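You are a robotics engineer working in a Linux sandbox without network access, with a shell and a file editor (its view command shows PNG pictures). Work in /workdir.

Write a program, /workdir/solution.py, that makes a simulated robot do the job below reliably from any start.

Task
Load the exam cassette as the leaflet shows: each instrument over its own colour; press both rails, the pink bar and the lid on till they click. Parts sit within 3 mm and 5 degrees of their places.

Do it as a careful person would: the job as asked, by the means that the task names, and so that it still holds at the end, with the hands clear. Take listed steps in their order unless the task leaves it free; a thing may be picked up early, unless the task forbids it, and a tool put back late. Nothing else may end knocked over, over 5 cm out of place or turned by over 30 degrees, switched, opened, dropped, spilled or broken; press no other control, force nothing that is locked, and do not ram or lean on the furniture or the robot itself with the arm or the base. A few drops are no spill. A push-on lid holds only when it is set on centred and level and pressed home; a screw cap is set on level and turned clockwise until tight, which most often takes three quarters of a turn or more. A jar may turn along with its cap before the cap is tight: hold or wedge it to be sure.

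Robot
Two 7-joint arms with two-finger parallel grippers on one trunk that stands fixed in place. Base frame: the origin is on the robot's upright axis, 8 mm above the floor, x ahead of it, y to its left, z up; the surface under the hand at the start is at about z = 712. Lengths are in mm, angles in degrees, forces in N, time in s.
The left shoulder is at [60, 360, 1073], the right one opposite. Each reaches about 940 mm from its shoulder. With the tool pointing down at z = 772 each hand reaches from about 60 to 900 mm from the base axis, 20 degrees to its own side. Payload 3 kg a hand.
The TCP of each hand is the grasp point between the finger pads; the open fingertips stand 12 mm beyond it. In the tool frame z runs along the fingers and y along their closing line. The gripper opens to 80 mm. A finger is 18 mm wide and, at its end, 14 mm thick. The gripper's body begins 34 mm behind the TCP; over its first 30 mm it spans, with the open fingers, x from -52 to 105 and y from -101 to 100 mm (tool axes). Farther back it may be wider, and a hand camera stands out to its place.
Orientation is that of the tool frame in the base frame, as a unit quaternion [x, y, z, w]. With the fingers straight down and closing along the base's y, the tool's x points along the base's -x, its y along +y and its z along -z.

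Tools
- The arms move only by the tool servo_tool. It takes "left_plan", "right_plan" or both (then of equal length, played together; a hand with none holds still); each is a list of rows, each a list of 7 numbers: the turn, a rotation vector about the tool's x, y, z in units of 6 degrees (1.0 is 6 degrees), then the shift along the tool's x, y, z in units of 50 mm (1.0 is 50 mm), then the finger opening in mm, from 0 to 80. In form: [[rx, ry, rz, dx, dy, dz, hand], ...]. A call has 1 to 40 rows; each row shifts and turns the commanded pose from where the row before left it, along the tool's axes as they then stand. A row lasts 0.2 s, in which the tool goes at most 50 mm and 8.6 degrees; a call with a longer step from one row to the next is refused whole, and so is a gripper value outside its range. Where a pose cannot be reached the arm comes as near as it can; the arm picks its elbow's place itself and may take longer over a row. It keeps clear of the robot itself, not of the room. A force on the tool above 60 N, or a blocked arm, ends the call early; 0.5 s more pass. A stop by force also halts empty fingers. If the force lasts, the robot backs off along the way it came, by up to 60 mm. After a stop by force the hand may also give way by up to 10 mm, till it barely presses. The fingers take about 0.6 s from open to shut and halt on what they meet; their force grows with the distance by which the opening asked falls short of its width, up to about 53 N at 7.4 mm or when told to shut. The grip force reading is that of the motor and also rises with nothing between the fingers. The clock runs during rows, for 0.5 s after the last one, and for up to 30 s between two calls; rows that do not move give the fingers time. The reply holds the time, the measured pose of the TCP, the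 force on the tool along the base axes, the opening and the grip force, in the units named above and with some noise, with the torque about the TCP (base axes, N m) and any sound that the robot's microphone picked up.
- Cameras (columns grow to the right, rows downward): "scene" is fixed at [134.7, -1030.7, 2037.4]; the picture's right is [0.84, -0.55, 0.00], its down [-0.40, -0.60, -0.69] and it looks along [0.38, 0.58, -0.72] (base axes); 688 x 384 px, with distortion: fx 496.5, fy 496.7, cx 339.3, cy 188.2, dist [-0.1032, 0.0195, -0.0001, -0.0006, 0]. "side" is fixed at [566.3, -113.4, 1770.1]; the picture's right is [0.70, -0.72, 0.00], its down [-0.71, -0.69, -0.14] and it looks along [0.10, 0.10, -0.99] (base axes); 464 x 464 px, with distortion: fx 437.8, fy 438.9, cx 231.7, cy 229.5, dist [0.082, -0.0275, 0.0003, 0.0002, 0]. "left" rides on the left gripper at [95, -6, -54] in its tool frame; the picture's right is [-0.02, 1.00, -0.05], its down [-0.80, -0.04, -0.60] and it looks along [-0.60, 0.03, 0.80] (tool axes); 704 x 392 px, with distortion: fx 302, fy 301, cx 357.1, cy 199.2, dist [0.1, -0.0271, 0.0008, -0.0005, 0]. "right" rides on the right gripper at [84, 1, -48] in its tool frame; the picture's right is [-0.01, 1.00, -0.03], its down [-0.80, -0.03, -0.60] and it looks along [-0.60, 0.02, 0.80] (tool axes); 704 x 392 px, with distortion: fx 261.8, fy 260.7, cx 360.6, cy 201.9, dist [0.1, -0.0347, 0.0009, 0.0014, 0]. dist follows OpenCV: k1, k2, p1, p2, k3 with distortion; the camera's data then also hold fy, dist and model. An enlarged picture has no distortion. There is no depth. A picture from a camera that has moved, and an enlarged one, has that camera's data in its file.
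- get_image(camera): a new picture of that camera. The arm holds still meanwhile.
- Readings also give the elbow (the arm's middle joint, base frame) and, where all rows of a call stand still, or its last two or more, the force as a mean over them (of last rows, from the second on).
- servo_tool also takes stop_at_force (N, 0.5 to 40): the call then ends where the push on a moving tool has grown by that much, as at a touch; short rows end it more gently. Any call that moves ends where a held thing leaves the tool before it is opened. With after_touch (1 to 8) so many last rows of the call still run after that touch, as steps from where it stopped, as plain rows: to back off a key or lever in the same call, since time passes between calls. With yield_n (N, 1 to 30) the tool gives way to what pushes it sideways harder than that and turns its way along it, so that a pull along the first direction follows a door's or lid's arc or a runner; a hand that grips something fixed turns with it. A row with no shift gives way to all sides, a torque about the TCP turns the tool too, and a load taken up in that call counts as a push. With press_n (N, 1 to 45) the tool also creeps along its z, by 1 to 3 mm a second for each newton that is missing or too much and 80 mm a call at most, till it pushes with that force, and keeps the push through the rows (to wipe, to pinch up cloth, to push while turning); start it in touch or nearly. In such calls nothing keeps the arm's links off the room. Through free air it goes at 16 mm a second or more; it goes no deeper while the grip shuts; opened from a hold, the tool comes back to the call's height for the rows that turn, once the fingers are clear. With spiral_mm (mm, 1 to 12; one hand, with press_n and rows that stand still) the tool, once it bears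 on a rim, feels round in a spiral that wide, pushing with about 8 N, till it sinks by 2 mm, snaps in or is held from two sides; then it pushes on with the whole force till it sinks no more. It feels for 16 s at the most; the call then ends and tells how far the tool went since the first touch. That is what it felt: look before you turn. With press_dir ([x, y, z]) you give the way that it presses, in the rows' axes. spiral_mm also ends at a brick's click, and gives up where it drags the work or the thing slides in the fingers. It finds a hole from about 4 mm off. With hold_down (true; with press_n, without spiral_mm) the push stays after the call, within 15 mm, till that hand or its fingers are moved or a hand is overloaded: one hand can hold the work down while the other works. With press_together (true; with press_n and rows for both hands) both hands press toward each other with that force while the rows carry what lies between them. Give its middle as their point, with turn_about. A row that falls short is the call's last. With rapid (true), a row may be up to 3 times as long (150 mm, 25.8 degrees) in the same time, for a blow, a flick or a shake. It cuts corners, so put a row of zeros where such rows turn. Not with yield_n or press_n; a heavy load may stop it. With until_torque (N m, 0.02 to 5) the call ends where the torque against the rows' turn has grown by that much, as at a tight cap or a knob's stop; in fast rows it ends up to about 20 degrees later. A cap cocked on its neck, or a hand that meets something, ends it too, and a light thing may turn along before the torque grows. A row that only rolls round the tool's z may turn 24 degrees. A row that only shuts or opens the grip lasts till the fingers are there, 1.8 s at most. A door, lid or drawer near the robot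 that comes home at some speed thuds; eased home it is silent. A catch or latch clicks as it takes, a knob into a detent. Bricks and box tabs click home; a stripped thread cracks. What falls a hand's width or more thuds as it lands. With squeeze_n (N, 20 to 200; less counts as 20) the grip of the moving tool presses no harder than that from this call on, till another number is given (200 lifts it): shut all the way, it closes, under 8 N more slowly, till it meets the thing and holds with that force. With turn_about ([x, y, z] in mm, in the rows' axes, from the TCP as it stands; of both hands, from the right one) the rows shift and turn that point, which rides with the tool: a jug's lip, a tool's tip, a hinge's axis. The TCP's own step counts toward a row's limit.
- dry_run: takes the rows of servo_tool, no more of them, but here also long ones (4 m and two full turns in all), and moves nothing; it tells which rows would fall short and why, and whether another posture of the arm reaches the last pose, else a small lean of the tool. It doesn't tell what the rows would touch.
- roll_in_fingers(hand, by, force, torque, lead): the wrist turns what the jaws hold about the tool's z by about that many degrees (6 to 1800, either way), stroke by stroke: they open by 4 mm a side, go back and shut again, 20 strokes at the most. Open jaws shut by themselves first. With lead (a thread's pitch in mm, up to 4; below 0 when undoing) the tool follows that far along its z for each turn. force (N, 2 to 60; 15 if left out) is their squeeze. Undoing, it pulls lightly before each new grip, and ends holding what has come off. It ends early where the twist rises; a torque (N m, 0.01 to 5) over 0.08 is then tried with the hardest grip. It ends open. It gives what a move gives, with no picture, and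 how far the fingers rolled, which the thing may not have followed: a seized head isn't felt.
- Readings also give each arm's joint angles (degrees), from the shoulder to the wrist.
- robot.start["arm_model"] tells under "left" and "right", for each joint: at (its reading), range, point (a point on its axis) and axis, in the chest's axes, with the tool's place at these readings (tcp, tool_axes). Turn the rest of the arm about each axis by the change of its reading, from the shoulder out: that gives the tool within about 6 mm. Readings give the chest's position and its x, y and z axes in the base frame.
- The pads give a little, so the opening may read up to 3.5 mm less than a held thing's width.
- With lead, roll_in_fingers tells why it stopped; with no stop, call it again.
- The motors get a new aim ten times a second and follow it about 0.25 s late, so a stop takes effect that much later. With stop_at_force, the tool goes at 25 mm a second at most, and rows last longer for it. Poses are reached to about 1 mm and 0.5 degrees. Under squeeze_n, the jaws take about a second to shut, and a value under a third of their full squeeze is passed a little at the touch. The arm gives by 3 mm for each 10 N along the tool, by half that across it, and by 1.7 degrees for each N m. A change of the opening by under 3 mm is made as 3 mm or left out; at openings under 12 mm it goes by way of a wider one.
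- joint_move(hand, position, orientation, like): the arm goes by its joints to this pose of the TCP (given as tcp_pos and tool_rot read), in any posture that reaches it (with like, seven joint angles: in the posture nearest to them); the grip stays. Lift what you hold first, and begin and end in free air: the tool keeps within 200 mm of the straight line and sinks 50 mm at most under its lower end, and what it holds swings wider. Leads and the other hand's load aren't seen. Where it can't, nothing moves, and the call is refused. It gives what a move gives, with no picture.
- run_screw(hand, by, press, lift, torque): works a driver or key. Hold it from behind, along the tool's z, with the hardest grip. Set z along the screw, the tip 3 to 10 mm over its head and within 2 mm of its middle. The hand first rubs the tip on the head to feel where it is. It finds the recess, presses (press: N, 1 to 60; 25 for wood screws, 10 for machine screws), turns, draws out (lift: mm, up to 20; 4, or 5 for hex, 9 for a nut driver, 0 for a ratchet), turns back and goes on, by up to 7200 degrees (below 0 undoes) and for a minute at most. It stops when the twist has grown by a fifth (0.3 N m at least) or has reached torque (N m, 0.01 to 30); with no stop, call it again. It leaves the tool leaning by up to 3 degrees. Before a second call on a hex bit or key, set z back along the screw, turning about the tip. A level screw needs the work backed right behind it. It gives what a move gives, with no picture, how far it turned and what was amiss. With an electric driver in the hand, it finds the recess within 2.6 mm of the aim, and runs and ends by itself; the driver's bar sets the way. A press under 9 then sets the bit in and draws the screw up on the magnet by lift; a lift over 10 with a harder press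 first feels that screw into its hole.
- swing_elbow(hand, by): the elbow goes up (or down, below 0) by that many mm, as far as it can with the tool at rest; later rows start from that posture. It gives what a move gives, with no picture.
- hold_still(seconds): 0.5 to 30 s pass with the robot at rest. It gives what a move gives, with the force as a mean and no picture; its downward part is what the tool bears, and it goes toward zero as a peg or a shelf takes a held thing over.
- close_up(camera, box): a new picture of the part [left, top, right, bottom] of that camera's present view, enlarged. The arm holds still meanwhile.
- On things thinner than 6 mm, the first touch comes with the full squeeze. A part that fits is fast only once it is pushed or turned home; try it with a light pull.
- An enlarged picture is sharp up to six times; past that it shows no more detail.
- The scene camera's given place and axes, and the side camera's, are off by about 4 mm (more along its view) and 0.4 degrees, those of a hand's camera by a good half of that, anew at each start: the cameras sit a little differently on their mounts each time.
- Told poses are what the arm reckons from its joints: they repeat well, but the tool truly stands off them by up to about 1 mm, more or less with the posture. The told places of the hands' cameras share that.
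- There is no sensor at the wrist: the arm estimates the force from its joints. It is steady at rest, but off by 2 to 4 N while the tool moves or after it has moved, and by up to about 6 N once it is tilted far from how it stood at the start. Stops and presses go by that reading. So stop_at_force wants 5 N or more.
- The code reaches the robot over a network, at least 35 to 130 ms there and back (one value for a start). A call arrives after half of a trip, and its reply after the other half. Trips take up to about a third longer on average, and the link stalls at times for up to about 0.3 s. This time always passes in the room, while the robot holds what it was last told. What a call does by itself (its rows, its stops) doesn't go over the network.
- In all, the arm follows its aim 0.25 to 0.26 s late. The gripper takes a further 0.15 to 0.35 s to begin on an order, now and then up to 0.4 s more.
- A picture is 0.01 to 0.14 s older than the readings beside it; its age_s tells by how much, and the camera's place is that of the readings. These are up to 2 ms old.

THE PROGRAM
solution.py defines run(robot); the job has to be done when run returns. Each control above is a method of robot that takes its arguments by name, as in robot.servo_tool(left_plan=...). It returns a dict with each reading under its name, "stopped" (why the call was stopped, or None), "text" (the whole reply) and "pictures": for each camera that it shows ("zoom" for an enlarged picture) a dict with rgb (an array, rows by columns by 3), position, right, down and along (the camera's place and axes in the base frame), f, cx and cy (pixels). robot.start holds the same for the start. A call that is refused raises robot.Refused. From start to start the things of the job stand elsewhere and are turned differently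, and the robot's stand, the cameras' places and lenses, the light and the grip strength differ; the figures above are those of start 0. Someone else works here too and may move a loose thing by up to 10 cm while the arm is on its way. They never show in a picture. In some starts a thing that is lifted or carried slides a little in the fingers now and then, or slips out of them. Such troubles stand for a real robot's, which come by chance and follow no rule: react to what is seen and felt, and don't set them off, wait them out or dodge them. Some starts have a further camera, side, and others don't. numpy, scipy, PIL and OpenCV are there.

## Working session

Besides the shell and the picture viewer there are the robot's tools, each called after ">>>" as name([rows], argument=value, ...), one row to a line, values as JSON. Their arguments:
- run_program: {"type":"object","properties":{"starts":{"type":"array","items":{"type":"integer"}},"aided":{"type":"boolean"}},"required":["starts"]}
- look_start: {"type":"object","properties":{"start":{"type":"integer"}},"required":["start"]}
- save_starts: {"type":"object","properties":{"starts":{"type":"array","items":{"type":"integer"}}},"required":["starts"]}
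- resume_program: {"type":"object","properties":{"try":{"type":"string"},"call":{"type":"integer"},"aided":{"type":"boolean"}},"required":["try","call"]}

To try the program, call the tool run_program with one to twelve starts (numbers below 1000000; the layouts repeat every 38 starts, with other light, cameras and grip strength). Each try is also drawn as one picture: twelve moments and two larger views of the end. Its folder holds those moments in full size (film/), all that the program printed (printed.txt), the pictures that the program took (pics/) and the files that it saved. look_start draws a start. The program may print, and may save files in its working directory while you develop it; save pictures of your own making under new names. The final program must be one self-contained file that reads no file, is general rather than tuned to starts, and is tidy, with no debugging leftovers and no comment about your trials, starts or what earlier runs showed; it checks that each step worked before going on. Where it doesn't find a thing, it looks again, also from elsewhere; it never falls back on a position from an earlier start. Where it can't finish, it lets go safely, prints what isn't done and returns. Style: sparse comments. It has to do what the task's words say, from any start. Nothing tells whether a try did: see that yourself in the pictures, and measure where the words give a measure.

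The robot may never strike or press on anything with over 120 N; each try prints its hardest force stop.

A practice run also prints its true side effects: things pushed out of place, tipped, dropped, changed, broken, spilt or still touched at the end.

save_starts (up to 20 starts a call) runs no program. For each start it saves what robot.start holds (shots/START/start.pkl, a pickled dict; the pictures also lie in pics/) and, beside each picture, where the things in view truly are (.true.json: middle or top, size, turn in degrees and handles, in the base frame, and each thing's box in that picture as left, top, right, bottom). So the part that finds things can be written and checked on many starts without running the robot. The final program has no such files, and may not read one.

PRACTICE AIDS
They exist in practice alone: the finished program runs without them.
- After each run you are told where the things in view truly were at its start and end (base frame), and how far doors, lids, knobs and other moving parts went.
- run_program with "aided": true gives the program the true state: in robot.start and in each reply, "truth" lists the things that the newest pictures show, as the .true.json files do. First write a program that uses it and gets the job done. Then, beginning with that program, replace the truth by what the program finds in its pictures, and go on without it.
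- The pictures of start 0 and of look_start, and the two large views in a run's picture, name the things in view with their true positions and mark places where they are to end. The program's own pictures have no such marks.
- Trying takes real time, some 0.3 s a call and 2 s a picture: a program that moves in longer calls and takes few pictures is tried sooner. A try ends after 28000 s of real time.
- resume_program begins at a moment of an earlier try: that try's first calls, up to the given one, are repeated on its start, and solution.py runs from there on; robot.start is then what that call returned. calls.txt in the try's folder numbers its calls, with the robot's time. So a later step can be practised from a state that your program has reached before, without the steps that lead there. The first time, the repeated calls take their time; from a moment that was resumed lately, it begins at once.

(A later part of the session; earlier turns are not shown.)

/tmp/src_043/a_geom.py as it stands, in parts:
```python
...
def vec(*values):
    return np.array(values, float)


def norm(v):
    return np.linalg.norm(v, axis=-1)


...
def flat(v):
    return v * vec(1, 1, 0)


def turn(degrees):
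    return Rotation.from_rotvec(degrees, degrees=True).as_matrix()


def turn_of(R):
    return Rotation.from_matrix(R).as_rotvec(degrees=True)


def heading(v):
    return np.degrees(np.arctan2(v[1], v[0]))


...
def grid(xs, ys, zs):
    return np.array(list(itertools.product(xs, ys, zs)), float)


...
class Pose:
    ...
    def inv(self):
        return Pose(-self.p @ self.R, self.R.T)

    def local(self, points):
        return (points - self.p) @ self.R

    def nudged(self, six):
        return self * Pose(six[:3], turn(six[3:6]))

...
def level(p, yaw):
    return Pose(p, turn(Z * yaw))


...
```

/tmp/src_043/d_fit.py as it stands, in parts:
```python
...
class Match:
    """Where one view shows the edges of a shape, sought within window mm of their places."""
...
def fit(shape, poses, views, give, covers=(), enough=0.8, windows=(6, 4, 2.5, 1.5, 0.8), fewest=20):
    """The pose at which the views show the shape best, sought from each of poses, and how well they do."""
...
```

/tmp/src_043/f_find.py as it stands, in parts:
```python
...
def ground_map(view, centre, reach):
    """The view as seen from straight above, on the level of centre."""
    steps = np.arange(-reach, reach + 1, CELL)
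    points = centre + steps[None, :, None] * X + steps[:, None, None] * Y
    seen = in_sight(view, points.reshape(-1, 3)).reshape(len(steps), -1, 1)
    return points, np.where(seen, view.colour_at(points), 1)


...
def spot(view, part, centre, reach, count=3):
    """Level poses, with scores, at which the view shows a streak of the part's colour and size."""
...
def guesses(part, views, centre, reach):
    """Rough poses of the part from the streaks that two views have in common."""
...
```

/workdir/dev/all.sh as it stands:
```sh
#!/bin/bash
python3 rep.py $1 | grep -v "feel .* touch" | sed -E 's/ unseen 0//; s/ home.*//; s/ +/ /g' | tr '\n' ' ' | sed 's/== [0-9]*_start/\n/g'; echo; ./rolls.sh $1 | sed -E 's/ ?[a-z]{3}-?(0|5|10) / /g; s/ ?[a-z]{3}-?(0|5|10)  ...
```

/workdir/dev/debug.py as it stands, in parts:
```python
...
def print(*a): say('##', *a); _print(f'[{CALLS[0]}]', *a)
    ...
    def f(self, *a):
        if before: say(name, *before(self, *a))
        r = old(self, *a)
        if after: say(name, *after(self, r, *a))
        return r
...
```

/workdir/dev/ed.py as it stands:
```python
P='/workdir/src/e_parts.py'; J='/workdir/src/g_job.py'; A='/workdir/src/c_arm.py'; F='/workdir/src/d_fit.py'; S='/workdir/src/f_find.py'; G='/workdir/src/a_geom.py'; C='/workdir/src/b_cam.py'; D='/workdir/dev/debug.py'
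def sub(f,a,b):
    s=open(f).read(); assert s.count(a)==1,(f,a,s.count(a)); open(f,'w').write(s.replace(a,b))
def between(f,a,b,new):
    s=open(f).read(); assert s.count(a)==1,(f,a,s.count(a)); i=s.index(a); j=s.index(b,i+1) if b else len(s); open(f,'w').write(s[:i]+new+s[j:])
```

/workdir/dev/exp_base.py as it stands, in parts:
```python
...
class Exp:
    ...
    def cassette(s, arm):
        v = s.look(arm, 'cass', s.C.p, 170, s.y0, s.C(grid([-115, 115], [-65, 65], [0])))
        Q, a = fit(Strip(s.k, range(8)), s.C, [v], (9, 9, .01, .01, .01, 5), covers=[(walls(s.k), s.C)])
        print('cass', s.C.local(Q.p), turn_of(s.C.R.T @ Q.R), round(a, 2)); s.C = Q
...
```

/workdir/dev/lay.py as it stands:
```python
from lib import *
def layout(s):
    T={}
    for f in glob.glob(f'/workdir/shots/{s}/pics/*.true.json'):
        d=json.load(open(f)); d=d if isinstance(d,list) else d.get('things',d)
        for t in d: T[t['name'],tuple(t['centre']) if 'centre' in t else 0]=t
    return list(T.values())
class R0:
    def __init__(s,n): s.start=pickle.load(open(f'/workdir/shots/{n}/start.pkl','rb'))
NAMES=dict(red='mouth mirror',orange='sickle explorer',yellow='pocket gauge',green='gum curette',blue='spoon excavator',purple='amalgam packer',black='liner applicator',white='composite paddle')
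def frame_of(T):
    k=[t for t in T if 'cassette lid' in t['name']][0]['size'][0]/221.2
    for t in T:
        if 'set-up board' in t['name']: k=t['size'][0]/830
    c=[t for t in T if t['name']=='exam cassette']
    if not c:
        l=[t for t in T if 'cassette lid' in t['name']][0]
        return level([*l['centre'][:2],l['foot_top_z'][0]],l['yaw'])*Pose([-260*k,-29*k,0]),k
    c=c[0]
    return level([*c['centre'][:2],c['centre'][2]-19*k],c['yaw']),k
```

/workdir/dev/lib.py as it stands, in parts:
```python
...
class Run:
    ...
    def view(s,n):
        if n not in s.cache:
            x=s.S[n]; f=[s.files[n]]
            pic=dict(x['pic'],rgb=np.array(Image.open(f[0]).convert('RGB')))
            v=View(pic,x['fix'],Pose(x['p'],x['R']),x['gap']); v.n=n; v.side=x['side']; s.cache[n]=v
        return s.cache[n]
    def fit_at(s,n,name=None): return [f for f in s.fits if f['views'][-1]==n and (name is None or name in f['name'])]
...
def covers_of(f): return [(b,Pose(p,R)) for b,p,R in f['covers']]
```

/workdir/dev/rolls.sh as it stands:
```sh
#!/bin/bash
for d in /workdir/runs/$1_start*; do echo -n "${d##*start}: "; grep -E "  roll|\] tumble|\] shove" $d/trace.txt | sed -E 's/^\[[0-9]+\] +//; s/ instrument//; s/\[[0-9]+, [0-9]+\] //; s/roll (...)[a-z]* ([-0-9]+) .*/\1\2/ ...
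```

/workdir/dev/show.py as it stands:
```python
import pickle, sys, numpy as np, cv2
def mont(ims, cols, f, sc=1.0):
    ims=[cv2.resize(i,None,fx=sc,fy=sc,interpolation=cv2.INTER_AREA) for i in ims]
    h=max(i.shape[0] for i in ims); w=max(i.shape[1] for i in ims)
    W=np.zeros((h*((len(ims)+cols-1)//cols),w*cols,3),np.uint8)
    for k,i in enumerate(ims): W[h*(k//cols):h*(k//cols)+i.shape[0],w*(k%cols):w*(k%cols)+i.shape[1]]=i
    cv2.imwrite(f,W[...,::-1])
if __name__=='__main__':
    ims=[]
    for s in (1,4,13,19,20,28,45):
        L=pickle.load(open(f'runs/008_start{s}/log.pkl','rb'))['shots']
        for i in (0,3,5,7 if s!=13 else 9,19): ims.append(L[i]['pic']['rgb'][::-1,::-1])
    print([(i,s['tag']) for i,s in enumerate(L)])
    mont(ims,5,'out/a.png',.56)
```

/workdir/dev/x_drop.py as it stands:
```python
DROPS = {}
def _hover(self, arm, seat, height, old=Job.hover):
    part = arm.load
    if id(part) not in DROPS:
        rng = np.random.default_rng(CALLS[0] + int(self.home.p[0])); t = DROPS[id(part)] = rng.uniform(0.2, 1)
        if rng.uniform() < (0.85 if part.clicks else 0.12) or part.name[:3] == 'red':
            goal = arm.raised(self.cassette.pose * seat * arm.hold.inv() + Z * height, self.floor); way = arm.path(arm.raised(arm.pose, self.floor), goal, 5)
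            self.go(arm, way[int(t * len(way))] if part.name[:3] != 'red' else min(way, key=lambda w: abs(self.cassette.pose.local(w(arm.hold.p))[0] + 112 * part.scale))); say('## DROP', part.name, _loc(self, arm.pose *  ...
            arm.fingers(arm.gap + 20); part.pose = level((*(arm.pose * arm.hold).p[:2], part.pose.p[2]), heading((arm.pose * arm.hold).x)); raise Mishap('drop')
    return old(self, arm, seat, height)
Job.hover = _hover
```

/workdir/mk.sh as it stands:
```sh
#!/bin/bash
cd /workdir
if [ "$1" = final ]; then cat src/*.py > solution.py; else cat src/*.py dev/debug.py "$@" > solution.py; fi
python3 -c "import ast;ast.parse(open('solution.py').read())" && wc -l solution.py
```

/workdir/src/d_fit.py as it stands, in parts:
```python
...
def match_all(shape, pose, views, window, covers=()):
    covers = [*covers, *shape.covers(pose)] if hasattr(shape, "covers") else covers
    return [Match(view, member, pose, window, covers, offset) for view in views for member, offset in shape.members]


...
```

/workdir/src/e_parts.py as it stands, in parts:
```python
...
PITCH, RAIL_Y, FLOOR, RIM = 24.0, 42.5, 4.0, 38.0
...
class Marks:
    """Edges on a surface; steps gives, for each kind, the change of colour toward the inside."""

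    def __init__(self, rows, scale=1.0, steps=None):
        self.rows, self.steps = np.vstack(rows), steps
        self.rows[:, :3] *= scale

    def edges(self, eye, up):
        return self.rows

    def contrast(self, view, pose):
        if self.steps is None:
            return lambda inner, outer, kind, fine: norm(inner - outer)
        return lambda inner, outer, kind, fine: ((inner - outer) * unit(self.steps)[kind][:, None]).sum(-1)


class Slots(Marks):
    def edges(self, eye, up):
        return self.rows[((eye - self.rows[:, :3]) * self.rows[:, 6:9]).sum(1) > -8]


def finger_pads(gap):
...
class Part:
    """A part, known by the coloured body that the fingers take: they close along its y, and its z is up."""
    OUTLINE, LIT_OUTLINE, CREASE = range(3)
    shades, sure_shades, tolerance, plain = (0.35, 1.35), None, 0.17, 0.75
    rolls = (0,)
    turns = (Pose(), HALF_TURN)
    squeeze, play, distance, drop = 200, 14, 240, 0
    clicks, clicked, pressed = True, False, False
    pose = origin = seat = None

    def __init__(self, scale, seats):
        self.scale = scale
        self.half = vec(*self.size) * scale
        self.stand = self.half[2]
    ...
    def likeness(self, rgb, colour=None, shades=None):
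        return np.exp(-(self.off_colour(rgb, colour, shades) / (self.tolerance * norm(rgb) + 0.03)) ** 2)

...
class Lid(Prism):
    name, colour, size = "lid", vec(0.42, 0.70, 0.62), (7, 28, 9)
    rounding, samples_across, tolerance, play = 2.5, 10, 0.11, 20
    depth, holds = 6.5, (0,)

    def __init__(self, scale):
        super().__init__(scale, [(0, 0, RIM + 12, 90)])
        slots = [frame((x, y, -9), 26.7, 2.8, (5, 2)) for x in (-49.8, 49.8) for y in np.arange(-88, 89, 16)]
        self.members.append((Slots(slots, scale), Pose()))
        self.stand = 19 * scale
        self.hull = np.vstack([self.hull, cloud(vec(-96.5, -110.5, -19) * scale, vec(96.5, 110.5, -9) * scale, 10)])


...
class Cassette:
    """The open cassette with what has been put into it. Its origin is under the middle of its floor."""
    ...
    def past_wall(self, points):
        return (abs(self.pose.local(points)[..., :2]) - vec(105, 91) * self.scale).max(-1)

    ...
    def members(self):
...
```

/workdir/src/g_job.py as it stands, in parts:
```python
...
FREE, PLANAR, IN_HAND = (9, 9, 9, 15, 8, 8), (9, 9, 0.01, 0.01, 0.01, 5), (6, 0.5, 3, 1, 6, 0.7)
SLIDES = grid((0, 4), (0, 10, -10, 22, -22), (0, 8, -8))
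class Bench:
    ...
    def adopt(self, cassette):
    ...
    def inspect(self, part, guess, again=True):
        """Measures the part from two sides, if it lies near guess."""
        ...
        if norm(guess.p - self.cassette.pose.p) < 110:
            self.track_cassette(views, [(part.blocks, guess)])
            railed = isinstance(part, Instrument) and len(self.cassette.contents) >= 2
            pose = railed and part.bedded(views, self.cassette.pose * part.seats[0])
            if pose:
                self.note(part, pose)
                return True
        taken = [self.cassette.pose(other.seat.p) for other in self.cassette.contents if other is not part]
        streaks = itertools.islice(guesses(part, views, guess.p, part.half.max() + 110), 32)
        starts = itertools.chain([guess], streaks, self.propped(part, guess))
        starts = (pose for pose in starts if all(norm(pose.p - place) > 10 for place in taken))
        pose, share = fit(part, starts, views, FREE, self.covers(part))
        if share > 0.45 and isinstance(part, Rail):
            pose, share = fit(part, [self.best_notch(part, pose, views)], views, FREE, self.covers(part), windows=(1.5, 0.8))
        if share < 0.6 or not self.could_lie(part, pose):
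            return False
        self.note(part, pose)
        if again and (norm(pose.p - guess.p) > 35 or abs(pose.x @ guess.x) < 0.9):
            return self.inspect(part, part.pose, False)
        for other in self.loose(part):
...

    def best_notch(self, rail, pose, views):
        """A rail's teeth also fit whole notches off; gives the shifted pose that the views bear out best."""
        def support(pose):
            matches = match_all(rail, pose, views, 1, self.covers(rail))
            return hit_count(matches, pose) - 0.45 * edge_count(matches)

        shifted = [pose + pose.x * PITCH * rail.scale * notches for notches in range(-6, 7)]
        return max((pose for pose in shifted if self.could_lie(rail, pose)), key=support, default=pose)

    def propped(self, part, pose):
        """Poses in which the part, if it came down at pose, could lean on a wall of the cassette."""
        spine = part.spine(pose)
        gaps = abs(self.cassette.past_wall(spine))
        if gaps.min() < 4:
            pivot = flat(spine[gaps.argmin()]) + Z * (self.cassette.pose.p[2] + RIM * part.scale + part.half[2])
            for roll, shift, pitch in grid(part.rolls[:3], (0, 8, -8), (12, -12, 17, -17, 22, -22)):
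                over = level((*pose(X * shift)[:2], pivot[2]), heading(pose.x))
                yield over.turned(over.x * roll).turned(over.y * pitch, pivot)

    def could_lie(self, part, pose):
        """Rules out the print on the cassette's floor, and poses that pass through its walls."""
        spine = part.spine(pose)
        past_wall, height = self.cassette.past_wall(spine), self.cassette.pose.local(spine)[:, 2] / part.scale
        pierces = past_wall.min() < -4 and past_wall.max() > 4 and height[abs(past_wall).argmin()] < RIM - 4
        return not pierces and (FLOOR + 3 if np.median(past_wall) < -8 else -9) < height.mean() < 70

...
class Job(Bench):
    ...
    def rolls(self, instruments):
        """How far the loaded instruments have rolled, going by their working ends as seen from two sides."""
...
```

View /workdir/out/a.png

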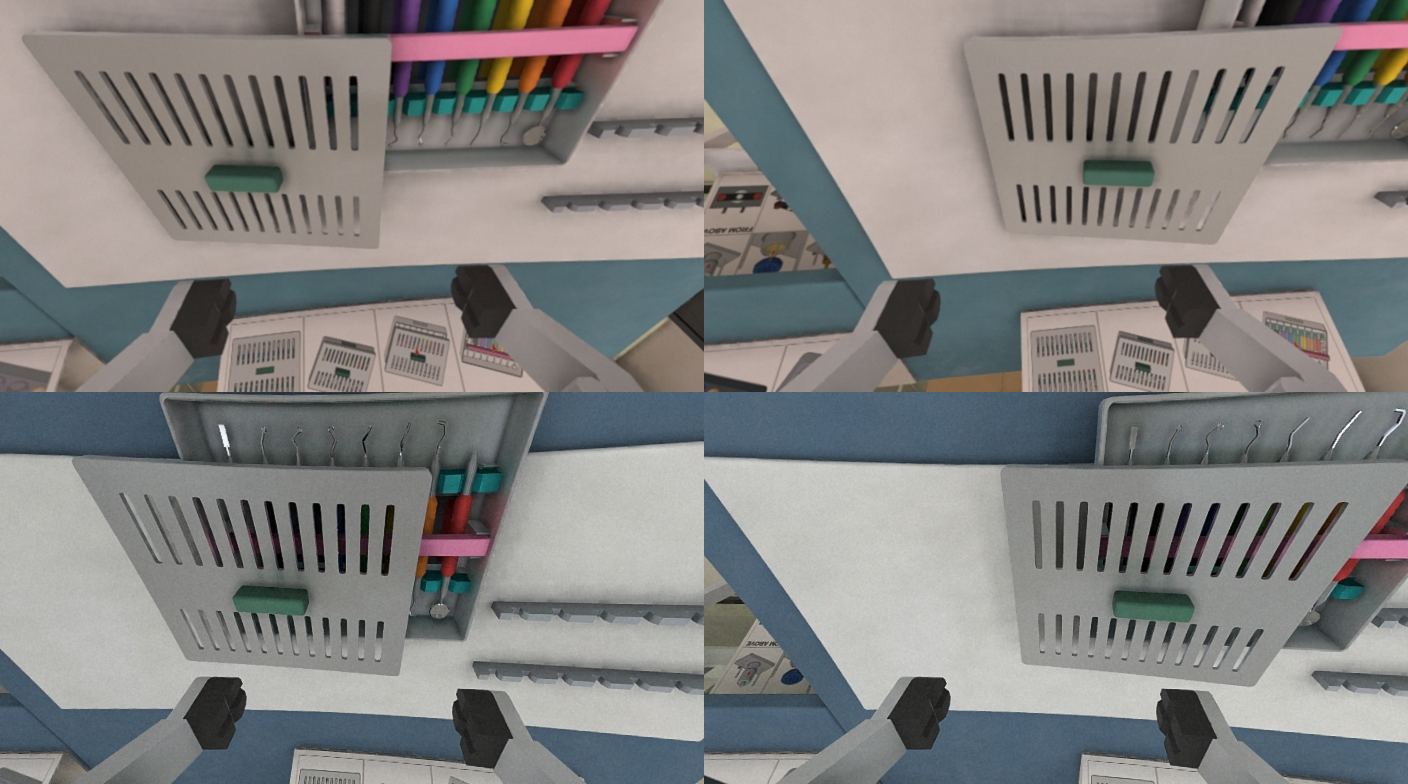

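```bash
cd /workdir/dev; export OMP_NUM_THREADS=1; cat > t10.py <<'E'
from lib import *
for st in (202,159):
    r=Run('044',st); f=[f for f in r.fits if f['name']=='lid' and f['share']<.6][0]; V=[r.view(n) for n in f['views']]; part=Lid(f['k']); g=Pose(*f['starts'][0])
    print(st,'guess',g.p.round(),heading(g.x))
    for v in V: print('  spot',[(round(float(s),2),p.p.round(),round(heading(p.x))) for s,p in spot(v,part,g.p,138)])
    for s in f['starts'][1:]: p=Pose(*s); print('  start',p.p.round(),p.x.round(2),p.z.round(2))
    t=vec(754,-282,776) if st==202 else vec(708,36,773)
    rng=np.random.default_rng(0); res=[]
    for i in range(150):
        s=level(t,heading(g.x)).nudged([*rng.uniform(-6,6,3),*rng.uniform(-18,18,2),0])
        p,sh=fit(part,[s],V,FREE,covers_of(f))
        if p: res.append((sh,p,s))
    res.sort(key=lambda a:-a[0])
    for sh,p,s in res[:12]: print('  ',round(sh,2),p.p.round(1),turn_of(level(t,heading(g.x)).R.T@p.R).round(1),(p.inv()*s).p.round(),turn_of((p.inv()*s).R).round())
    print(sum(a[0]>.7 for a in res))
E
python3 t10.py
```

```text
202 guess [ 758. -279.  754.] 179.99869266701063
  spot [(0.65, array([ 770., -291.,  754.]), 171), (0.26, array([ 698., -151.,  754.]), -128), (0.19, array([ 782., -321.,  754.]), -118)]
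  spot [(0.62, array([ 770., -273.,  754.]), -179), (0.2, array([ 786., -243.,  754.]), 110), (0.19, array([ 754., -299.,  754.]), 110)]
  start [ 754. -282.  778.] [-1.    0.07  0.  ] [0. 0. 1.]
  start [ 754. -282.  778.] [-0.96  0.07 -0.27] [-0.27  0.02  0.96]
   0.91 [ 754.1 -282.2  776.1] [-9.2 -3.8  2. ] [-2.  0.  2.] [ -2. -13.  -3.]
   0.91 [ 754.2 -282.2  776.1] [-9.2 -3.8  2. ] [ 4. -0. -1.] [ 0. -8. -3.]
   0.91 [ 754.2 -282.2  776.1] [-9.2 -3.8  2. ] [ 1. -3.  1.] [ 3. -0. -2.]
   0.91 [ 754.2 -282.2  776.1] [-9.2 -3.8  2. ] [ 2. -5.  4.] [  4. -10.  -3.]
   0.91 [ 754.2 -282.2  776.1] [-9.2 -3.8  2. ] [1. 0. 4.] [-4.  1. -2.]
   0.91 [ 754.2 -282.2  776.1] [-9.2 -3.8  2. ] [ 4. -3.  3.] [-1. -1. -2.]
   0.91 [ 754.2 -282.2  776.1] [-9.2 -3.8  2. ] [-2. -4.  1.] [ 4. -2. -2.]
   0.91 [ 754.2 -282.2  776.1] [-9.2 -3.8  2. ] [ 4.  1. -0.] [  0. -11.  -3.]
   0.91 [ 754.2 -282.2  776.1] [-9.2 -3.8  2. ] [-2.  0. -3.] [ 4. -6. -3.]
   0.91 [ 754.2 -282.2  776.1] [-9.2 -3.8  2. ] [ 3.  1. -5.] [-6. -2. -2.]
   0.91 [ 754.2 -282.2  776.1] [-9.2 -3.8  2. ] [-2. -1. -3.] [ 2.  1. -2.]
   0.9 [ 754.2 -282.2  776.1] [-9.1 -3.7  2. ] [1. 1. 3.] [-5.  8. -1.]
23
159 guess [704.  40. 738.] -178.94792956320353
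  spot [(0.35, array([732.,   6., 738.]), -148), (0.28, array([736.,  36., 738.]), -148), (0.27, array([752., 178., 738.]), -179)]
  spot [(0.39, array([734.,  50., 738.]), -179), (0.26, array([606., -42., 738.]), -159), (0.19, array([590., -94., 738.]), 100)]
  start [721.  43. 757.] [-0.96 -0.28  0.  ] [0. 0. 1.]
  start [721.  43. 757.] [-0.89 -0.17  0.43] [0.42 0.08 0.91]
   0.82 [708.2  34.5 773.1] [-2.6 -2.6 -0.6] [-2. -3. -3.] [-5. -0.  1.]
   0.81 [708.2  34.6 773.1] [-2.4 -2.6 -0.7] [-1. -3. -5.] [-0.  7.  1.]
   0.81 [708.2  34.6 773.1] [-2.3 -2.6 -0.7] [ 3.  3. -5.] [ 3. -1.  1.]
   0.81 [708.2  34.6 773.1] [-2.3 -2.6 -0.7] [ 2. -1. -4.] [ 9. -4.  0.]
   0.81 [708.2  34.6 773.1] [-2.3 -2.6 -0.7] [ 5. -2.  4.] [ 1. 12.  1.]
   0.8 [708.2  34.6 773.1] [-2.3 -2.6 -0.6] [-1. -2.  5.] [ 5. -6.  0.]
   0.8 [708.2  34.6 773.1] [-2.3 -2.6 -0.7] [ 5. -4. -0.] [ 6. 11.  1.]
   0.8 [708.2  34.6 773.1] [-2.4 -2.7 -0.6] [ 4. -2. -1.] [ -6. -10.   1.]
   0.8 [708.2  34.6 773.1] [-2.4 -2.6 -0.7] [5. 2. 0.] [-8.  5.  1.]
   0.8 [708.2  34.6 773.1] [-2.3 -2.6 -0.7] [ 3. -5.  5.] [8. 4. 1.]
   0.8 [708.2  34.6 773.1] [-2.4 -2.6 -0.7] [-4.  3.  1.] [-5. -0.  1.]
   0.8 [708.2  34.6 773.2] [-2.3 -2.6 -0.7] [ 2. -3. -5.] [10.  4.  1.]
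29
```

```bash
cd /workdir/dev; export OMP_NUM_THREADS=1; python3 - <<'E'
from ed import *
sub(J,'''        streaks = itertools.islice(guesses(part, views, guess.p, part.half.max() + 110), 32)
        starts = itertools.chain([guess], streaks, self.propped(part, guess))
        starts = (pose for pose in starts if all(norm(pose.p - place) > 10 for place in taken))
''','''        starts = (pose for pose in self.starts(part, guess, views) if all(norm(pose.p - place) > 10 for place in taken))
''')
between(J,'''    def propped(self''','''    def could_lie(''','')
sub(J,'''    def best_notch(''','''    def starts(self, part, guess, views):
        """Poses from which to seek the part: as guessed, along streaks of its colour, or propped on the cassette."""
        reach, rim = part.half.max() + 110, self.home.p[2] + RIM * part.scale
        yield guess
        yield from itertools.islice(guesses(part, views, guess.p, reach), 32)
        for rough in (*itertools.islice(guesses(part, views, flat(guess.p) + Z * rim, reach), 1), guess):
            for shift, roll, pitch in grid((0, 8, -8), part.rolls[:3], (0, 7, -7, 14, -14, 20, -20)):
                pose = rough.nudged([shift, 0, 0, 0, pitch, 0]) * Pose(R=turn(X * roll))
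                points = pose(part.hull)
                on_wall = abs(self.cassette.past_wall(points)) < 4
                if on_wall.any():
                    yield pose + Z * (rim - points[on_wall, 2].min())

    def best_notch(''')
sub(P,'''    rounding, samples_across, tolerance, play = 2.5, 10, 0.11, 20
    depth, holds = 6.5, (0,)''','''    rounding, samples_across, tolerance, rolls = 2.5, 10, 0.11, (0, 9, -9)
    depth, holds, play = 6.5, (0,), 20''')
E
cat > t3b.py <<'E'
from lay import *
import time
rng=np.random.default_rng(0)
for run,st,ns,K in (('043',204,(95,97),Rail),('043',189,(91,93),Rail),('043',202,(96,98),Rail),('044',202,(532,534),Lid),('044',202,(552,554),Lid),('044',159,(499,501),Lid),('044',159,(519,521),Lid),('044',159,(523,525),Lid),('044',189,(618,620),Lid)):
    r=Run(run,st); n=ns[1]; f=[g for g in r.fits if g['name']=='cassette' and g['views'][-1]<=n and g['share']>.48][-1]; out=[]; t=time.time()
    for i in range(5):
        j=Job(R0(st%38)); j.adopt(Cassette(Pose(*f['pose']),f['k'],np.arange(8))); part=K(f['k']); j.parts=[part]; j.track_cassette=lambda *a:0
        j.look=lambda *a:[r.view(n) for n in ns]
        ok=j.inspect(part,Pose(*r.fit_at(n,K.name)[0]['starts'][0])+flat(rng.uniform(-8,8,3))*(i>0),False); out.append(ok and j.cassette.pose.local(part.pose.p).round())
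    print(st,ns,*out,round(time.time()-t))
E
python3 t3b.py
```

```text
204 (95, 97) [ 0. 43. 13.] [ 0. 43. 13.] [ 0. 43. 13.] [ 0. 43. 13.] [ 0. 43. 13.] 2
189 (91, 93) [117.  33.  39.] [117.  33.  39.] [117.  33.  39.] [117.  33.  39.] [117.  33.  39.] 22
202 (96, 98) [73. 37. 39.] [73. 37. 39.] [73. 37. 39.] [73. 37. 39.] [73. 37. 39.] 35
202 (532, 534) [158.  88.  42.] [158.  88.  42.] [158.  88.  42.] [158.  88.  42.] [158.  88.  42.] 6
202 (552, 554) [158.  88.  42.] [158.  88.  42.] False [158.  88.  42.] False 19
159 (499, 501) [60. 38. 54.] [60. 38. 54.] [60. 38. 54.] [60. 38. 54.] [60. 38. 54.] 36
159 (519, 521) False False False [60. 38. 54.] False 35
159 (523, 525) False False False False False 34
189 (618, 620) [91. 52. 50.] [91. 52. 50.] [91. 52. 50.] [91. 52. 50.] [91. 52. 50.] 26
```

```bash
cd /workdir/dev; export OMP_NUM_THREADS=1; cat > t10.py <<'E'
from lib import *
ims=[]
for st,ns in ((159,(499,501)),(159,(519,521)),(159,(523,525)),(202,(552,554)),(189,(618,620))):
    r=Run('044',st); f=r.fit_at(ns[1],'lid')[0]; V=[r.view(n) for n in f['views']]; part=Lid(f['k']); g=Pose(*f['starts'][0])
    print(st,'guess',g.p.round(),heading(g.x))
    for dz in (19,31):
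        for v in V: print('  spot',dz,[(round(float(s),2),*p.p.round()[:2].tolist(),round(heading(p.x))) for s,p in spot(v,part,g.p+Z*dz,138)])
        for p in list(guesses(part,V,g.p+Z*dz,138))[::6]: print('  start',p.p.round(),round(heading(p.x)))
    for v in V:
        _,rgb=ground_map(v,g.p+Z*31,138); ims.append(np.vstack([np.clip(rgb*170,0,255),np.repeat(part.likeness(rgb)[...,None],3,2)*255]).astype(np.uint8))
mont(ims,10,'/workdir/out/a.png',1.2)
E
python3 t10.py
```

```text
159 guess [704.  40. 738.] -178.94792956320353
  spot 19 [(0.53, 720.0, 26.0, -179), (0.28, 738.0, 174.0, 171), (0.24, 614.0, 176.0, -179)]
  spot 19 [(0.56, 720.0, 42.0, -179), (0.29, 604.0, -40.0, -159), (0.26, 732.0, 168.0, 90)]
  start [705.  34. 776.] -179
  spot 31 [(0.61, 710.0, 32.0, -179), (0.26, 726.0, 172.0, 171), (0.21, 598.0, -46.0, -148)]
  spot 31 [(0.62, 712.0, 38.0, -179), (0.28, 602.0, -40.0, -159), (0.23, 710.0, 162.0, -98)]
  start [705.  35. 776.] -179
  start [599. -40. 776.] -154
159 guess [747.  54. 738.] 140.62979125976565
  spot 19 [(0.6, 711.0, 18.0, 171), (0.28, 699.0, 50.0, -138), (0.27, 749.0, 172.0, -179)]
  spot 19 [(0.62, 715.0, 30.0, -179), (0.24, 885.0, 166.0, 171), (0.22, 741.0, 174.0, 171)]
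  start [708.  33. 771.] 176
  start [747. 174. 754.] 176
  spot 31 [(0.64, 709.0, 30.0, 171), (0.27, 611.0, -70.0, 90), (0.26, 745.0, 174.0, -179)]
  spot 31 [(0.66, 707.0, 34.0, -179), (0.35, 875.0, -54.0, -169), (0.26, 873.0, 142.0, 161)]
  start [708.  34. 771.] 176
159 guess [745.  98. 738.] 140.62979125976565
  spot 19 [(0.58, 707.0, 18.0, 171), (0.31, 713.0, -20.0, -148), (0.27, 749.0, 168.0, -179)]
  spot 19 [(0.59, 717.0, 26.0, 171), (0.23, 741.0, 172.0, 171), (0.22, 609.0, -40.0, -179)]
  start [707.  36. 773.] 171
  start [746. 171. 756.] 176
  spot 31 [(0.62, 707.0, 32.0, 171), (0.28, 715.0, -6.0, -148), (0.27, 715.0, 172.0, -179)]
  spot 31 [(0.64, 709.0, 32.0, -179), (0.36, 877.0, -8.0, -169), (0.28, 873.0, 186.0, 161)]
  start [707.  34. 771.] 176
  start [705.  38. 793.] -164
202 guess [ 763. -269.  753.] -178.74690246582034
  spot 19 [(0.74, 757.0, -285.0, 171), (0.46, 895.0, -189.0, 151), (0.45, 887.0, -399.0, -179)]
  spot 19 [(0.73, 755.0, -279.0, -179), (0.48, 893.0, -359.0, -158), (0.45, 891.0, -307.0, 161)]
  start [ 751. -282.  780.] 176
  start [ 831. -354.  815.] -169
  spot 31 [(0.76, 749.0, -279.0, -179), (0.51, 873.0, -383.0, 171), (0.37, 883.0, -221.0, -138)]
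  spot 31 [(0.77, 749.0, -283.0, 171), (0.37, 877.0, -333.0, 171), (0.35, 875.0, -371.0, 171)]
  start [ 753. -281.  778.] 176
  start [ 854. -368.  798.] 171
189 guess [ 706. -262.  746.] 176.4464119489414
  spot 19 [(0.62, 718.0, -280.0, 175), (0.27, 698.0, -138.0, -175), (0.23, 618.0, -154.0, 154)]
  spot 19 [(0.59, 720.0, -268.0, 175), (0.3, 702.0, -132.0, 175), (0.21, 612.0, -132.0, -111)]
  start [ 708. -273.  780.] 175
  start [ 695. -140.  772.] 180
  spot 31 [(0.68, 710.0, -272.0, 175), (0.25, 694.0, -140.0, 175), (0.22, 722.0, -140.0, 175)]
  spot 31 [(0.68, 710.0, -270.0, 175), (0.25, 694.0, -140.0, 175), (0.19, 624.0, -136.0, -175)]
  start [ 708. -271.  780.] 175
  start [ 694. -140.  777.] 175
  start [ 696. -148.  792.] 175
```

View /workdir/out/a.png

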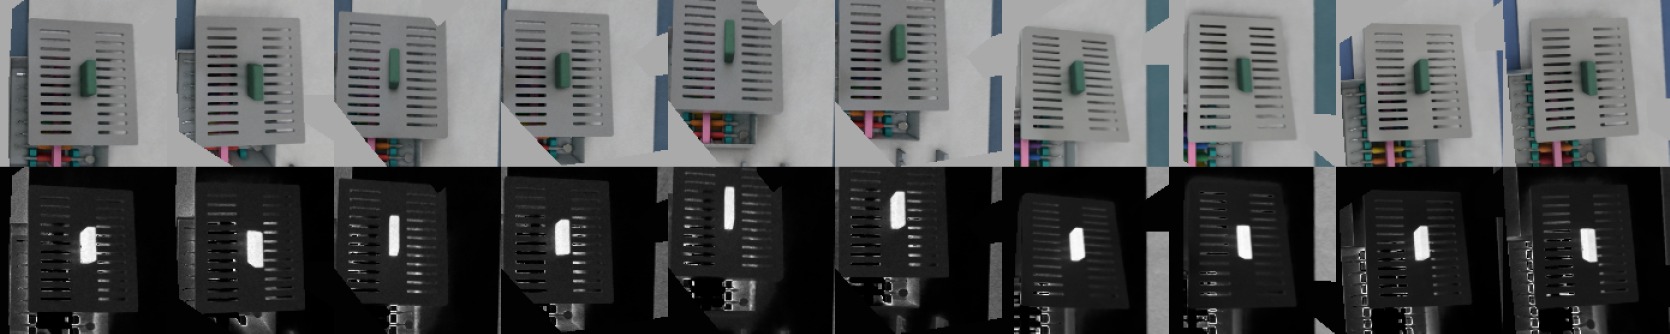

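```bash
cd /workdir/dev; export OMP_NUM_THREADS=1; cat > t11.py <<'E'
from lib import *
import lib
cases=[]
for run,st,ns,t in (('044',159,(499,501),(708.2,34.5,773.1,-2.4,-2.6,.4)),('044',159,(523,525),(708.2,34.5,773.1,-2.4,-2.6,.4)),('044',202,(552,554),(754.2,-282.2,776.1,-9.2,-3.8,2))):
    r=Run(run,st); f=r.fit_at(ns[1],'lid')[0]; cases.append((f,[r.view(n) for n in ns],level(t[:3],180)*Pose(R=turn(t[3:]))))
for d in sorted(glob.glob('../runs/041_*'))[:4]:
    r=Run('041',d.split('start')[1])
    for f in [f for f in r.fits if f['name']=='lid' and f['who']=='inspect' and f['share']>.7][-3:-1]: cases.append((f,[r.view(n) for n in f['views']],Pose(*f['pose'])))
for widest,W in ((9,(6,4,2.5,1.5,.8)),(4,(6,4,2.5,1.5,.8)),(3,(6,4,2.5,1.5,.8))):
    lib.match_all=lambda shape,pose,views,window,covers=():[Match(view,m,pose,window,covers,o) for view in views for m,o in shape.members[:2 if window<=widest else 1]]
    out=[]
    for f,V,P in cases:
        rng=np.random.default_rng(0); part=Lid(f['k']); n=0
        for i in range(30):
            p,sh=fit(part,[P.nudged([*rng.uniform(-4,4,3),*rng.uniform(-8,8,3)])],V,FREE,covers_of(f)); n+=sh>.68
        out.append(int(n))
    print(widest,out)
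E
python3 t11.py
```

```text
9 [10, 6, 12, 10, 10, 11, 10, 9, 9, 9, 11]
4 [27, 24, 28, 29, 29, 28, 28, 28, 26, 28, 26]
3 [29, 25, 30, 30, 30, 30, 30, 30, 30, 30, 30]
```

```bash
cd /workdir/dev; export OMP_NUM_THREADS=1; cat > t12.py <<'E'
from lib import *
import lib
cases=[]
for d in sorted(glob.glob('../runs/041_*'))[:12]:
    r=Run('041',d.split('start')[1])
    for f in [f for f in r.fits if f['name']=='lid' and f['who']=='check_hold'][:1]: cases.append((f,[r.view(n) for n in f['views']],Pose(*f['pose'])))
for widest in (9,3):
    lib.match_all=lambda shape,pose,views,window,covers=():[Match(view,m,pose,window,covers,o) for view in views for m,o in shape.members[:2 if window<=widest else 1]]
    out=[]
    for f,V,P in cases:
        rng=np.random.default_rng(0); part=Lid(f['k']); T=V[0].tool; e=[]
        for i in range(6):
            hold=Pose().nudged([rng.uniform(-7,7),0,rng.uniform(0,4),0,rng.uniform(-8,8),0] if i else np.zeros(6))*T.inv()*P
            p,sh=fit(part,(T.nudged([x,0,z,0,pitch,0])*hold for z,pitch,x in SLIDES),V,IN_HAND,**f['kw']); e.append(max(norm(p.p-P.p),norm(turn_of(p.R.T@P.R))))
        out.append(round(float(max(e)),1))
    print(widest,out)
E
python3 t12.py
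```

```text
9 [1.4, 0.9, 0.9, 0.3, 0.1, 2.5, 1.9, 0.2, 0.9, 1.2, 0.1, 0.2]
3 [5.0, 1.1, 5.6, 6.2, 13.6, 2.3, 2.0, 1.5, 0.8, 1.3, 0.2, 0.7]
```

```bash
cd /workdir/dev; export OMP_NUM_THREADS=1; grep -n "widest" ../src/*.py; grep -n "def starts" ../src/g_job.py; python3 - <<'E'
from ed import *
sub(F,'''    return [Match(view, member, pose, window, covers, offset) for view in views for member, offset in shape.members]''','''    members = [(member, offset) for member, offset in shape.members if window <= member.widest_window]
    return [Match(view, member, pose, window, covers, offset) for view in views for member, offset in members]''')
sub(P,'''the change of colour toward the inside."""

''','''the change of colour toward the inside."""
    widest_window = np.inf

''')
sub(P,'''class Slots(Marks):
''','''class Slots(Marks):
    """The lid's slots. A wide search would mistake one for its neighbour."""
    widest_window = 4

''')
sub(P,'''    rolls = (0,)
''','''    rolls, widest_window = (0,), np.inf
''')
E
sed -i 's/rng.uniform(-8,8,3)/rng.uniform(-25,25,3)/' t3b.py; python3 t3b.py
```

```text
195:    def starts(self, part, guess, views):
204 (95, 97) [ 0. 43. 13.] [ 0. 43. 13.] [ 0. 43. 13.] [ 0. 43. 13.] [ 0. 43. 13.] 3
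189 (91, 93) [117.  33.  39.] [117.  33.  39.] False [117.  33.  39.] [117.  33.  39.] 23
202 (96, 98) [73. 37. 39.] [73. 37. 39.] [73. 37. 39.] [73. 37. 39.] [73. 37. 39.] 38
202 (532, 534) [158.  88.  42.] [158.  88.  42.] [158.  88.  42.] [158.  88.  42.] [158.  88.  42.] 1
202 (552, 554) [158.  88.  42.] [158.  88.  42.] [158.  88.  42.] [158.  88.  42.] [158.  88.  42.] 1
159 (499, 501) [60. 38. 54.] [60. 38. 54.] [60. 38. 54.] [60. 38. 54.] [60. 38. 54.] 32
159 (519, 521) [60. 38. 54.] [60. 38. 54.] [60. 38. 54.] [60. 38. 54.] [60. 38. 54.] 1
159 (523, 525) [60. 37. 55.] [60. 37. 55.] [60. 37. 55.] [60. 37. 55.] [60. 37. 55.] 1
189 (618, 620) [91. 52. 50.] [91. 52. 50.] [91. 52. 50.] [91. 52. 50.] [91. 52. 50.] 31
```

```bash
cd /workdir; ./mk.sh dev/x_drop.py
```

```text
1745 solution.py
```

>>> run_program(starts=[202,159,210,211], aided=true)

```text
start 202: the simulator could not run this start; take another

start 159: the simulator could not run this start; take another

start 210: the simulator could not run this start; take another

start 211: the simulator could not run this start; take another
```

```bash
cd /workdir; python3 -c "import solution; print('loads')"; ls runs | tail -6; ls runs/045* 2>/dev/null | head; df -h /workdir /tmp | cat; du -sh runs; free -m
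```

```text
loads
044_start202
044_start204
045_start159
045_start202
045_start210
045_start211
runs/045_start159:
pics
printed.txt
solution.py

runs/045_start202:
pics
printed.txt
solution.py

Filesystem      Size  Used Avail Use% Mounted on
/dev/vda        252G  8.1G   74G  10% /
/dev/vda        252G  8.1G   74G  10% /
6.3G	runs
               total        used        free      shared  buff/cache   available
Mem:            3984         392        3417          13         437        3592
Swap:              0           0           0
```

>>> run_program(starts=[212], aided=true)

```text
start 212: the program ran to its end; ended at 904 s after 541 calls; force stops 0; side effects: none; picture: runs/046_start212/film.png
truly, at the start (base frame, mm): mouth mirror middle [822.0, 133.0, 739.0], turned -94.0 degrees; sickle explorer middle [820.0, 261.0, 739.0], turned -94.0 degrees; pocket gauge middle [808.0, 70.0, 739.0], turned -94.0 degrees; gum curette middle [822.0, 293.0, 739.0], turned 86.0 degrees; spoon excavator middle [816.0, 197.0, 739.0], turned -94.0 degrees; amalgam packer middle [810.0, 102.0, 739.0], turned -94.0 degrees; liner applicator middle [818.0, 229.0, 739.0], turned -94.0 degrees; composite paddle middle [814.0, 165.0, 739.0], turned -94.0 degrees; notched rail middle [617.0, -382.0, 732.0], turned -103.0 degrees; notched rail middle [687.0, -335.0, 735.0], turned -94.0 degrees; hold-down bar middle [637.0, 3.0, 732.0], turned 95.0 degrees; slotted cassette lid middle [824.0, -344.0, 740.0], turned -94.0 degrees; cassette set-up board middle [788.0, -80.0, 732.0], turned -94.0 degrees; exam cassette middle [812.0, -82.0, 745.0], turned -94.0 degrees
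truly, at the end (base frame, mm): sickle explorer middle [816.0, -24.0, 743.0], turned -94.0 degrees; pocket gauge middle [816.0, -47.0, 743.0], turned -94.0 degrees; gum curette middle [813.0, -70.0, 743.0], turned 86.0 degrees; spoon excavator middle [813.0, -93.0, 743.0], turned -94.0 degrees; amalgam packer middle [809.0, -116.0, 743.0], turned -94.0 degrees; liner applicator middle [808.0, -140.0, 743.0], turned -94.0 degrees; notched rail middle [771.0, -79.0, 739.0], turned -94.0 degrees; notched rail middle [853.0, -84.0, 739.0], turned -94.0 degrees; slotted cassette lid middle [812.0, -82.0, 770.0], turned -94.0 degrees
[86] Trying again: drop.
[140] Trying again: drop.
[182] Trying again: drop.
[434] Trying again: drop.
[475] Trying again: drop.
[535] The cassette is loaded and closed.
```

```bash
cd /workdir; head -c 600 runs/045_start202/printed.txt; ls runs/045_start202/pics | wc -l; cd dev; ./all.sh 046; ./all.sh 044 | cut -c1-900
```

```text
[86] Trying again: drop.
84

212  [85] ## DROP rail [ 72.6 -92.7 59.4] yaw 180 tilt 0  [86] ## Trying again: drop.  [114] fit track_cassette cassette [112, 114] 0.83 x1 [ 0.2 -2.7 0. ] [-0. -0. -0.2]  [139] ## DROP rail [ -27. -170.1 95.9] yaw 137 tilt 21  [140] ## Trying again: drop.  [181] ## DROP red instrument [-106.8 -108.3 57.3] yaw 90 tilt 0  [182] ## Trying again: drop.  [373] fit track_cassette cassette [373] 0.50 x1 [-0.2 0.1 -0. ] [-0. 0. 0.2]  [433] ## DROP pink bar [-151.2 -155.8 55. ] yaw 180 tilt 0  [434] ## Trying again: drop.  [474] ## DROP lid [160.1 -33. 93.2] yaw 270 tilt 0  [537] SCORE (1.9, 0, 'excavator') (1.6, 0, 'gauge') yaw 0 

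159  [88] ## DROP rail [ 124.4 -140.9 59.2] yaw 180 tilt 0  [89] ## Trying again: drop.  [132] ## DROP rail [ 13.7 -170. 59.5] yaw 179 tilt 0  [133] ## Trying again: drop.  [164] fit track_cassette cassette [162, 164] 0.85 x1 [ 0.1 -5.4 0. ] [ 0. 0. -0.]  [174] ## DROP red instrument [-111.3 -109.7 57.7] yaw 89 tilt 0  [175] ## Trying again: drop.  [438] ## DROP pink bar [ -11.4 -132.7 56.3] yaw 180 tilt 0  [439] ## Trying again: drop.  [605] SCORE (70.9, 0, 'mirror') (70.3, 0, 'rail') yaw 1 
189  [84] ## DROP rail [114.9 -93. 59.7] yaw 180 tilt 0  [85] ## Trying again: drop.  [142] ## DROP rail [ 120.1 -115.1 60.4] yaw 178 tilt 0  [143] ## Trying again: drop.  [155] fit inspect rail [153, 155] 0.50 x16 [-9.9 -4.7 -5.5] [88.9 -5.3 16.3]  [223] ## DROP red instrument [-106.3 -99.5 56.2] yaw 90 tilt 0  [224] ## Trying again: drop.  [234] slide bedded red instrument [232, 234] 3.0 0.16  [694] SCORE (1.2, 0, 'paddle') (1.2, 0, 'packer') yaw 0 
202  [81] fit pick rail [81] 0.04 x1 [ 2.2 0.2 -0. ] [ 0. -0. -0.]  [81] ## Trying again: the rail is no longer where it was.  [95] ## DROP rail [ 115.3 -126.5 59. ] yaw 180 tilt 0  [96] ## Trying again: drop.  [149] ## DROP rail [ 135.5 -139.9 60.7] yaw 180 tilt 1  [150] ## Trying again: drop.  [200] ## DROP red instrument [-111.1 -107.4 56.2] yaw 90 tilt 0  [201] ## Trying again: drop.  [391] fit pick white instrument [391] 1.00 x1 [2.1 0.1 0. ] [-0. 0. 0.]  [636] SCORE (181.0, 2, 'lid') (1.1, 1, 'applicator') yaw 2 
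204  [89] ## DROP rail [ 153.4 -128.8 58.7] yaw 182 tilt 0  [90] ## Trying again: drop.  [142] ## DROP rail [ 136.3 -134.3 59.1] yaw 180 tilt 0  [143] ## Trying again: drop.  [151] fit inspect rail [149, 151] 0.21 x55 [13.7 17.1 41.4] [3.4 8.7 8.4]  [175] fit inspect rail [173, 175] 0.00 x0 [0. 0. 0.] [0. 0. 0.]  [192] fit check_hold rail [192] 0.65 x30 [ 9.4 0.4 -35.3] [ -0.4 -20.7 -0.5]  [197] fit check_hold rail [196, 197] 0.76 x10 [ 5.2 -0.7 35.2] [-0.2 21.1 0.7]  [244] fit check_hold rail [244] 0.93 x7 [0. 0. 7.4] [-0. 8.6 0.1]  [730] SCORE (2.7, 0, 'paddle') (1.4, 0, 'mirror') yaw 0 
159: red-40 Tred-1 
189: red45 ora45 Tred1 red20 ora45 Tora1 red20 ora45 Tora1 red15 
202: red-40 Tred-1 
204: red30 Tred1 red15 
```

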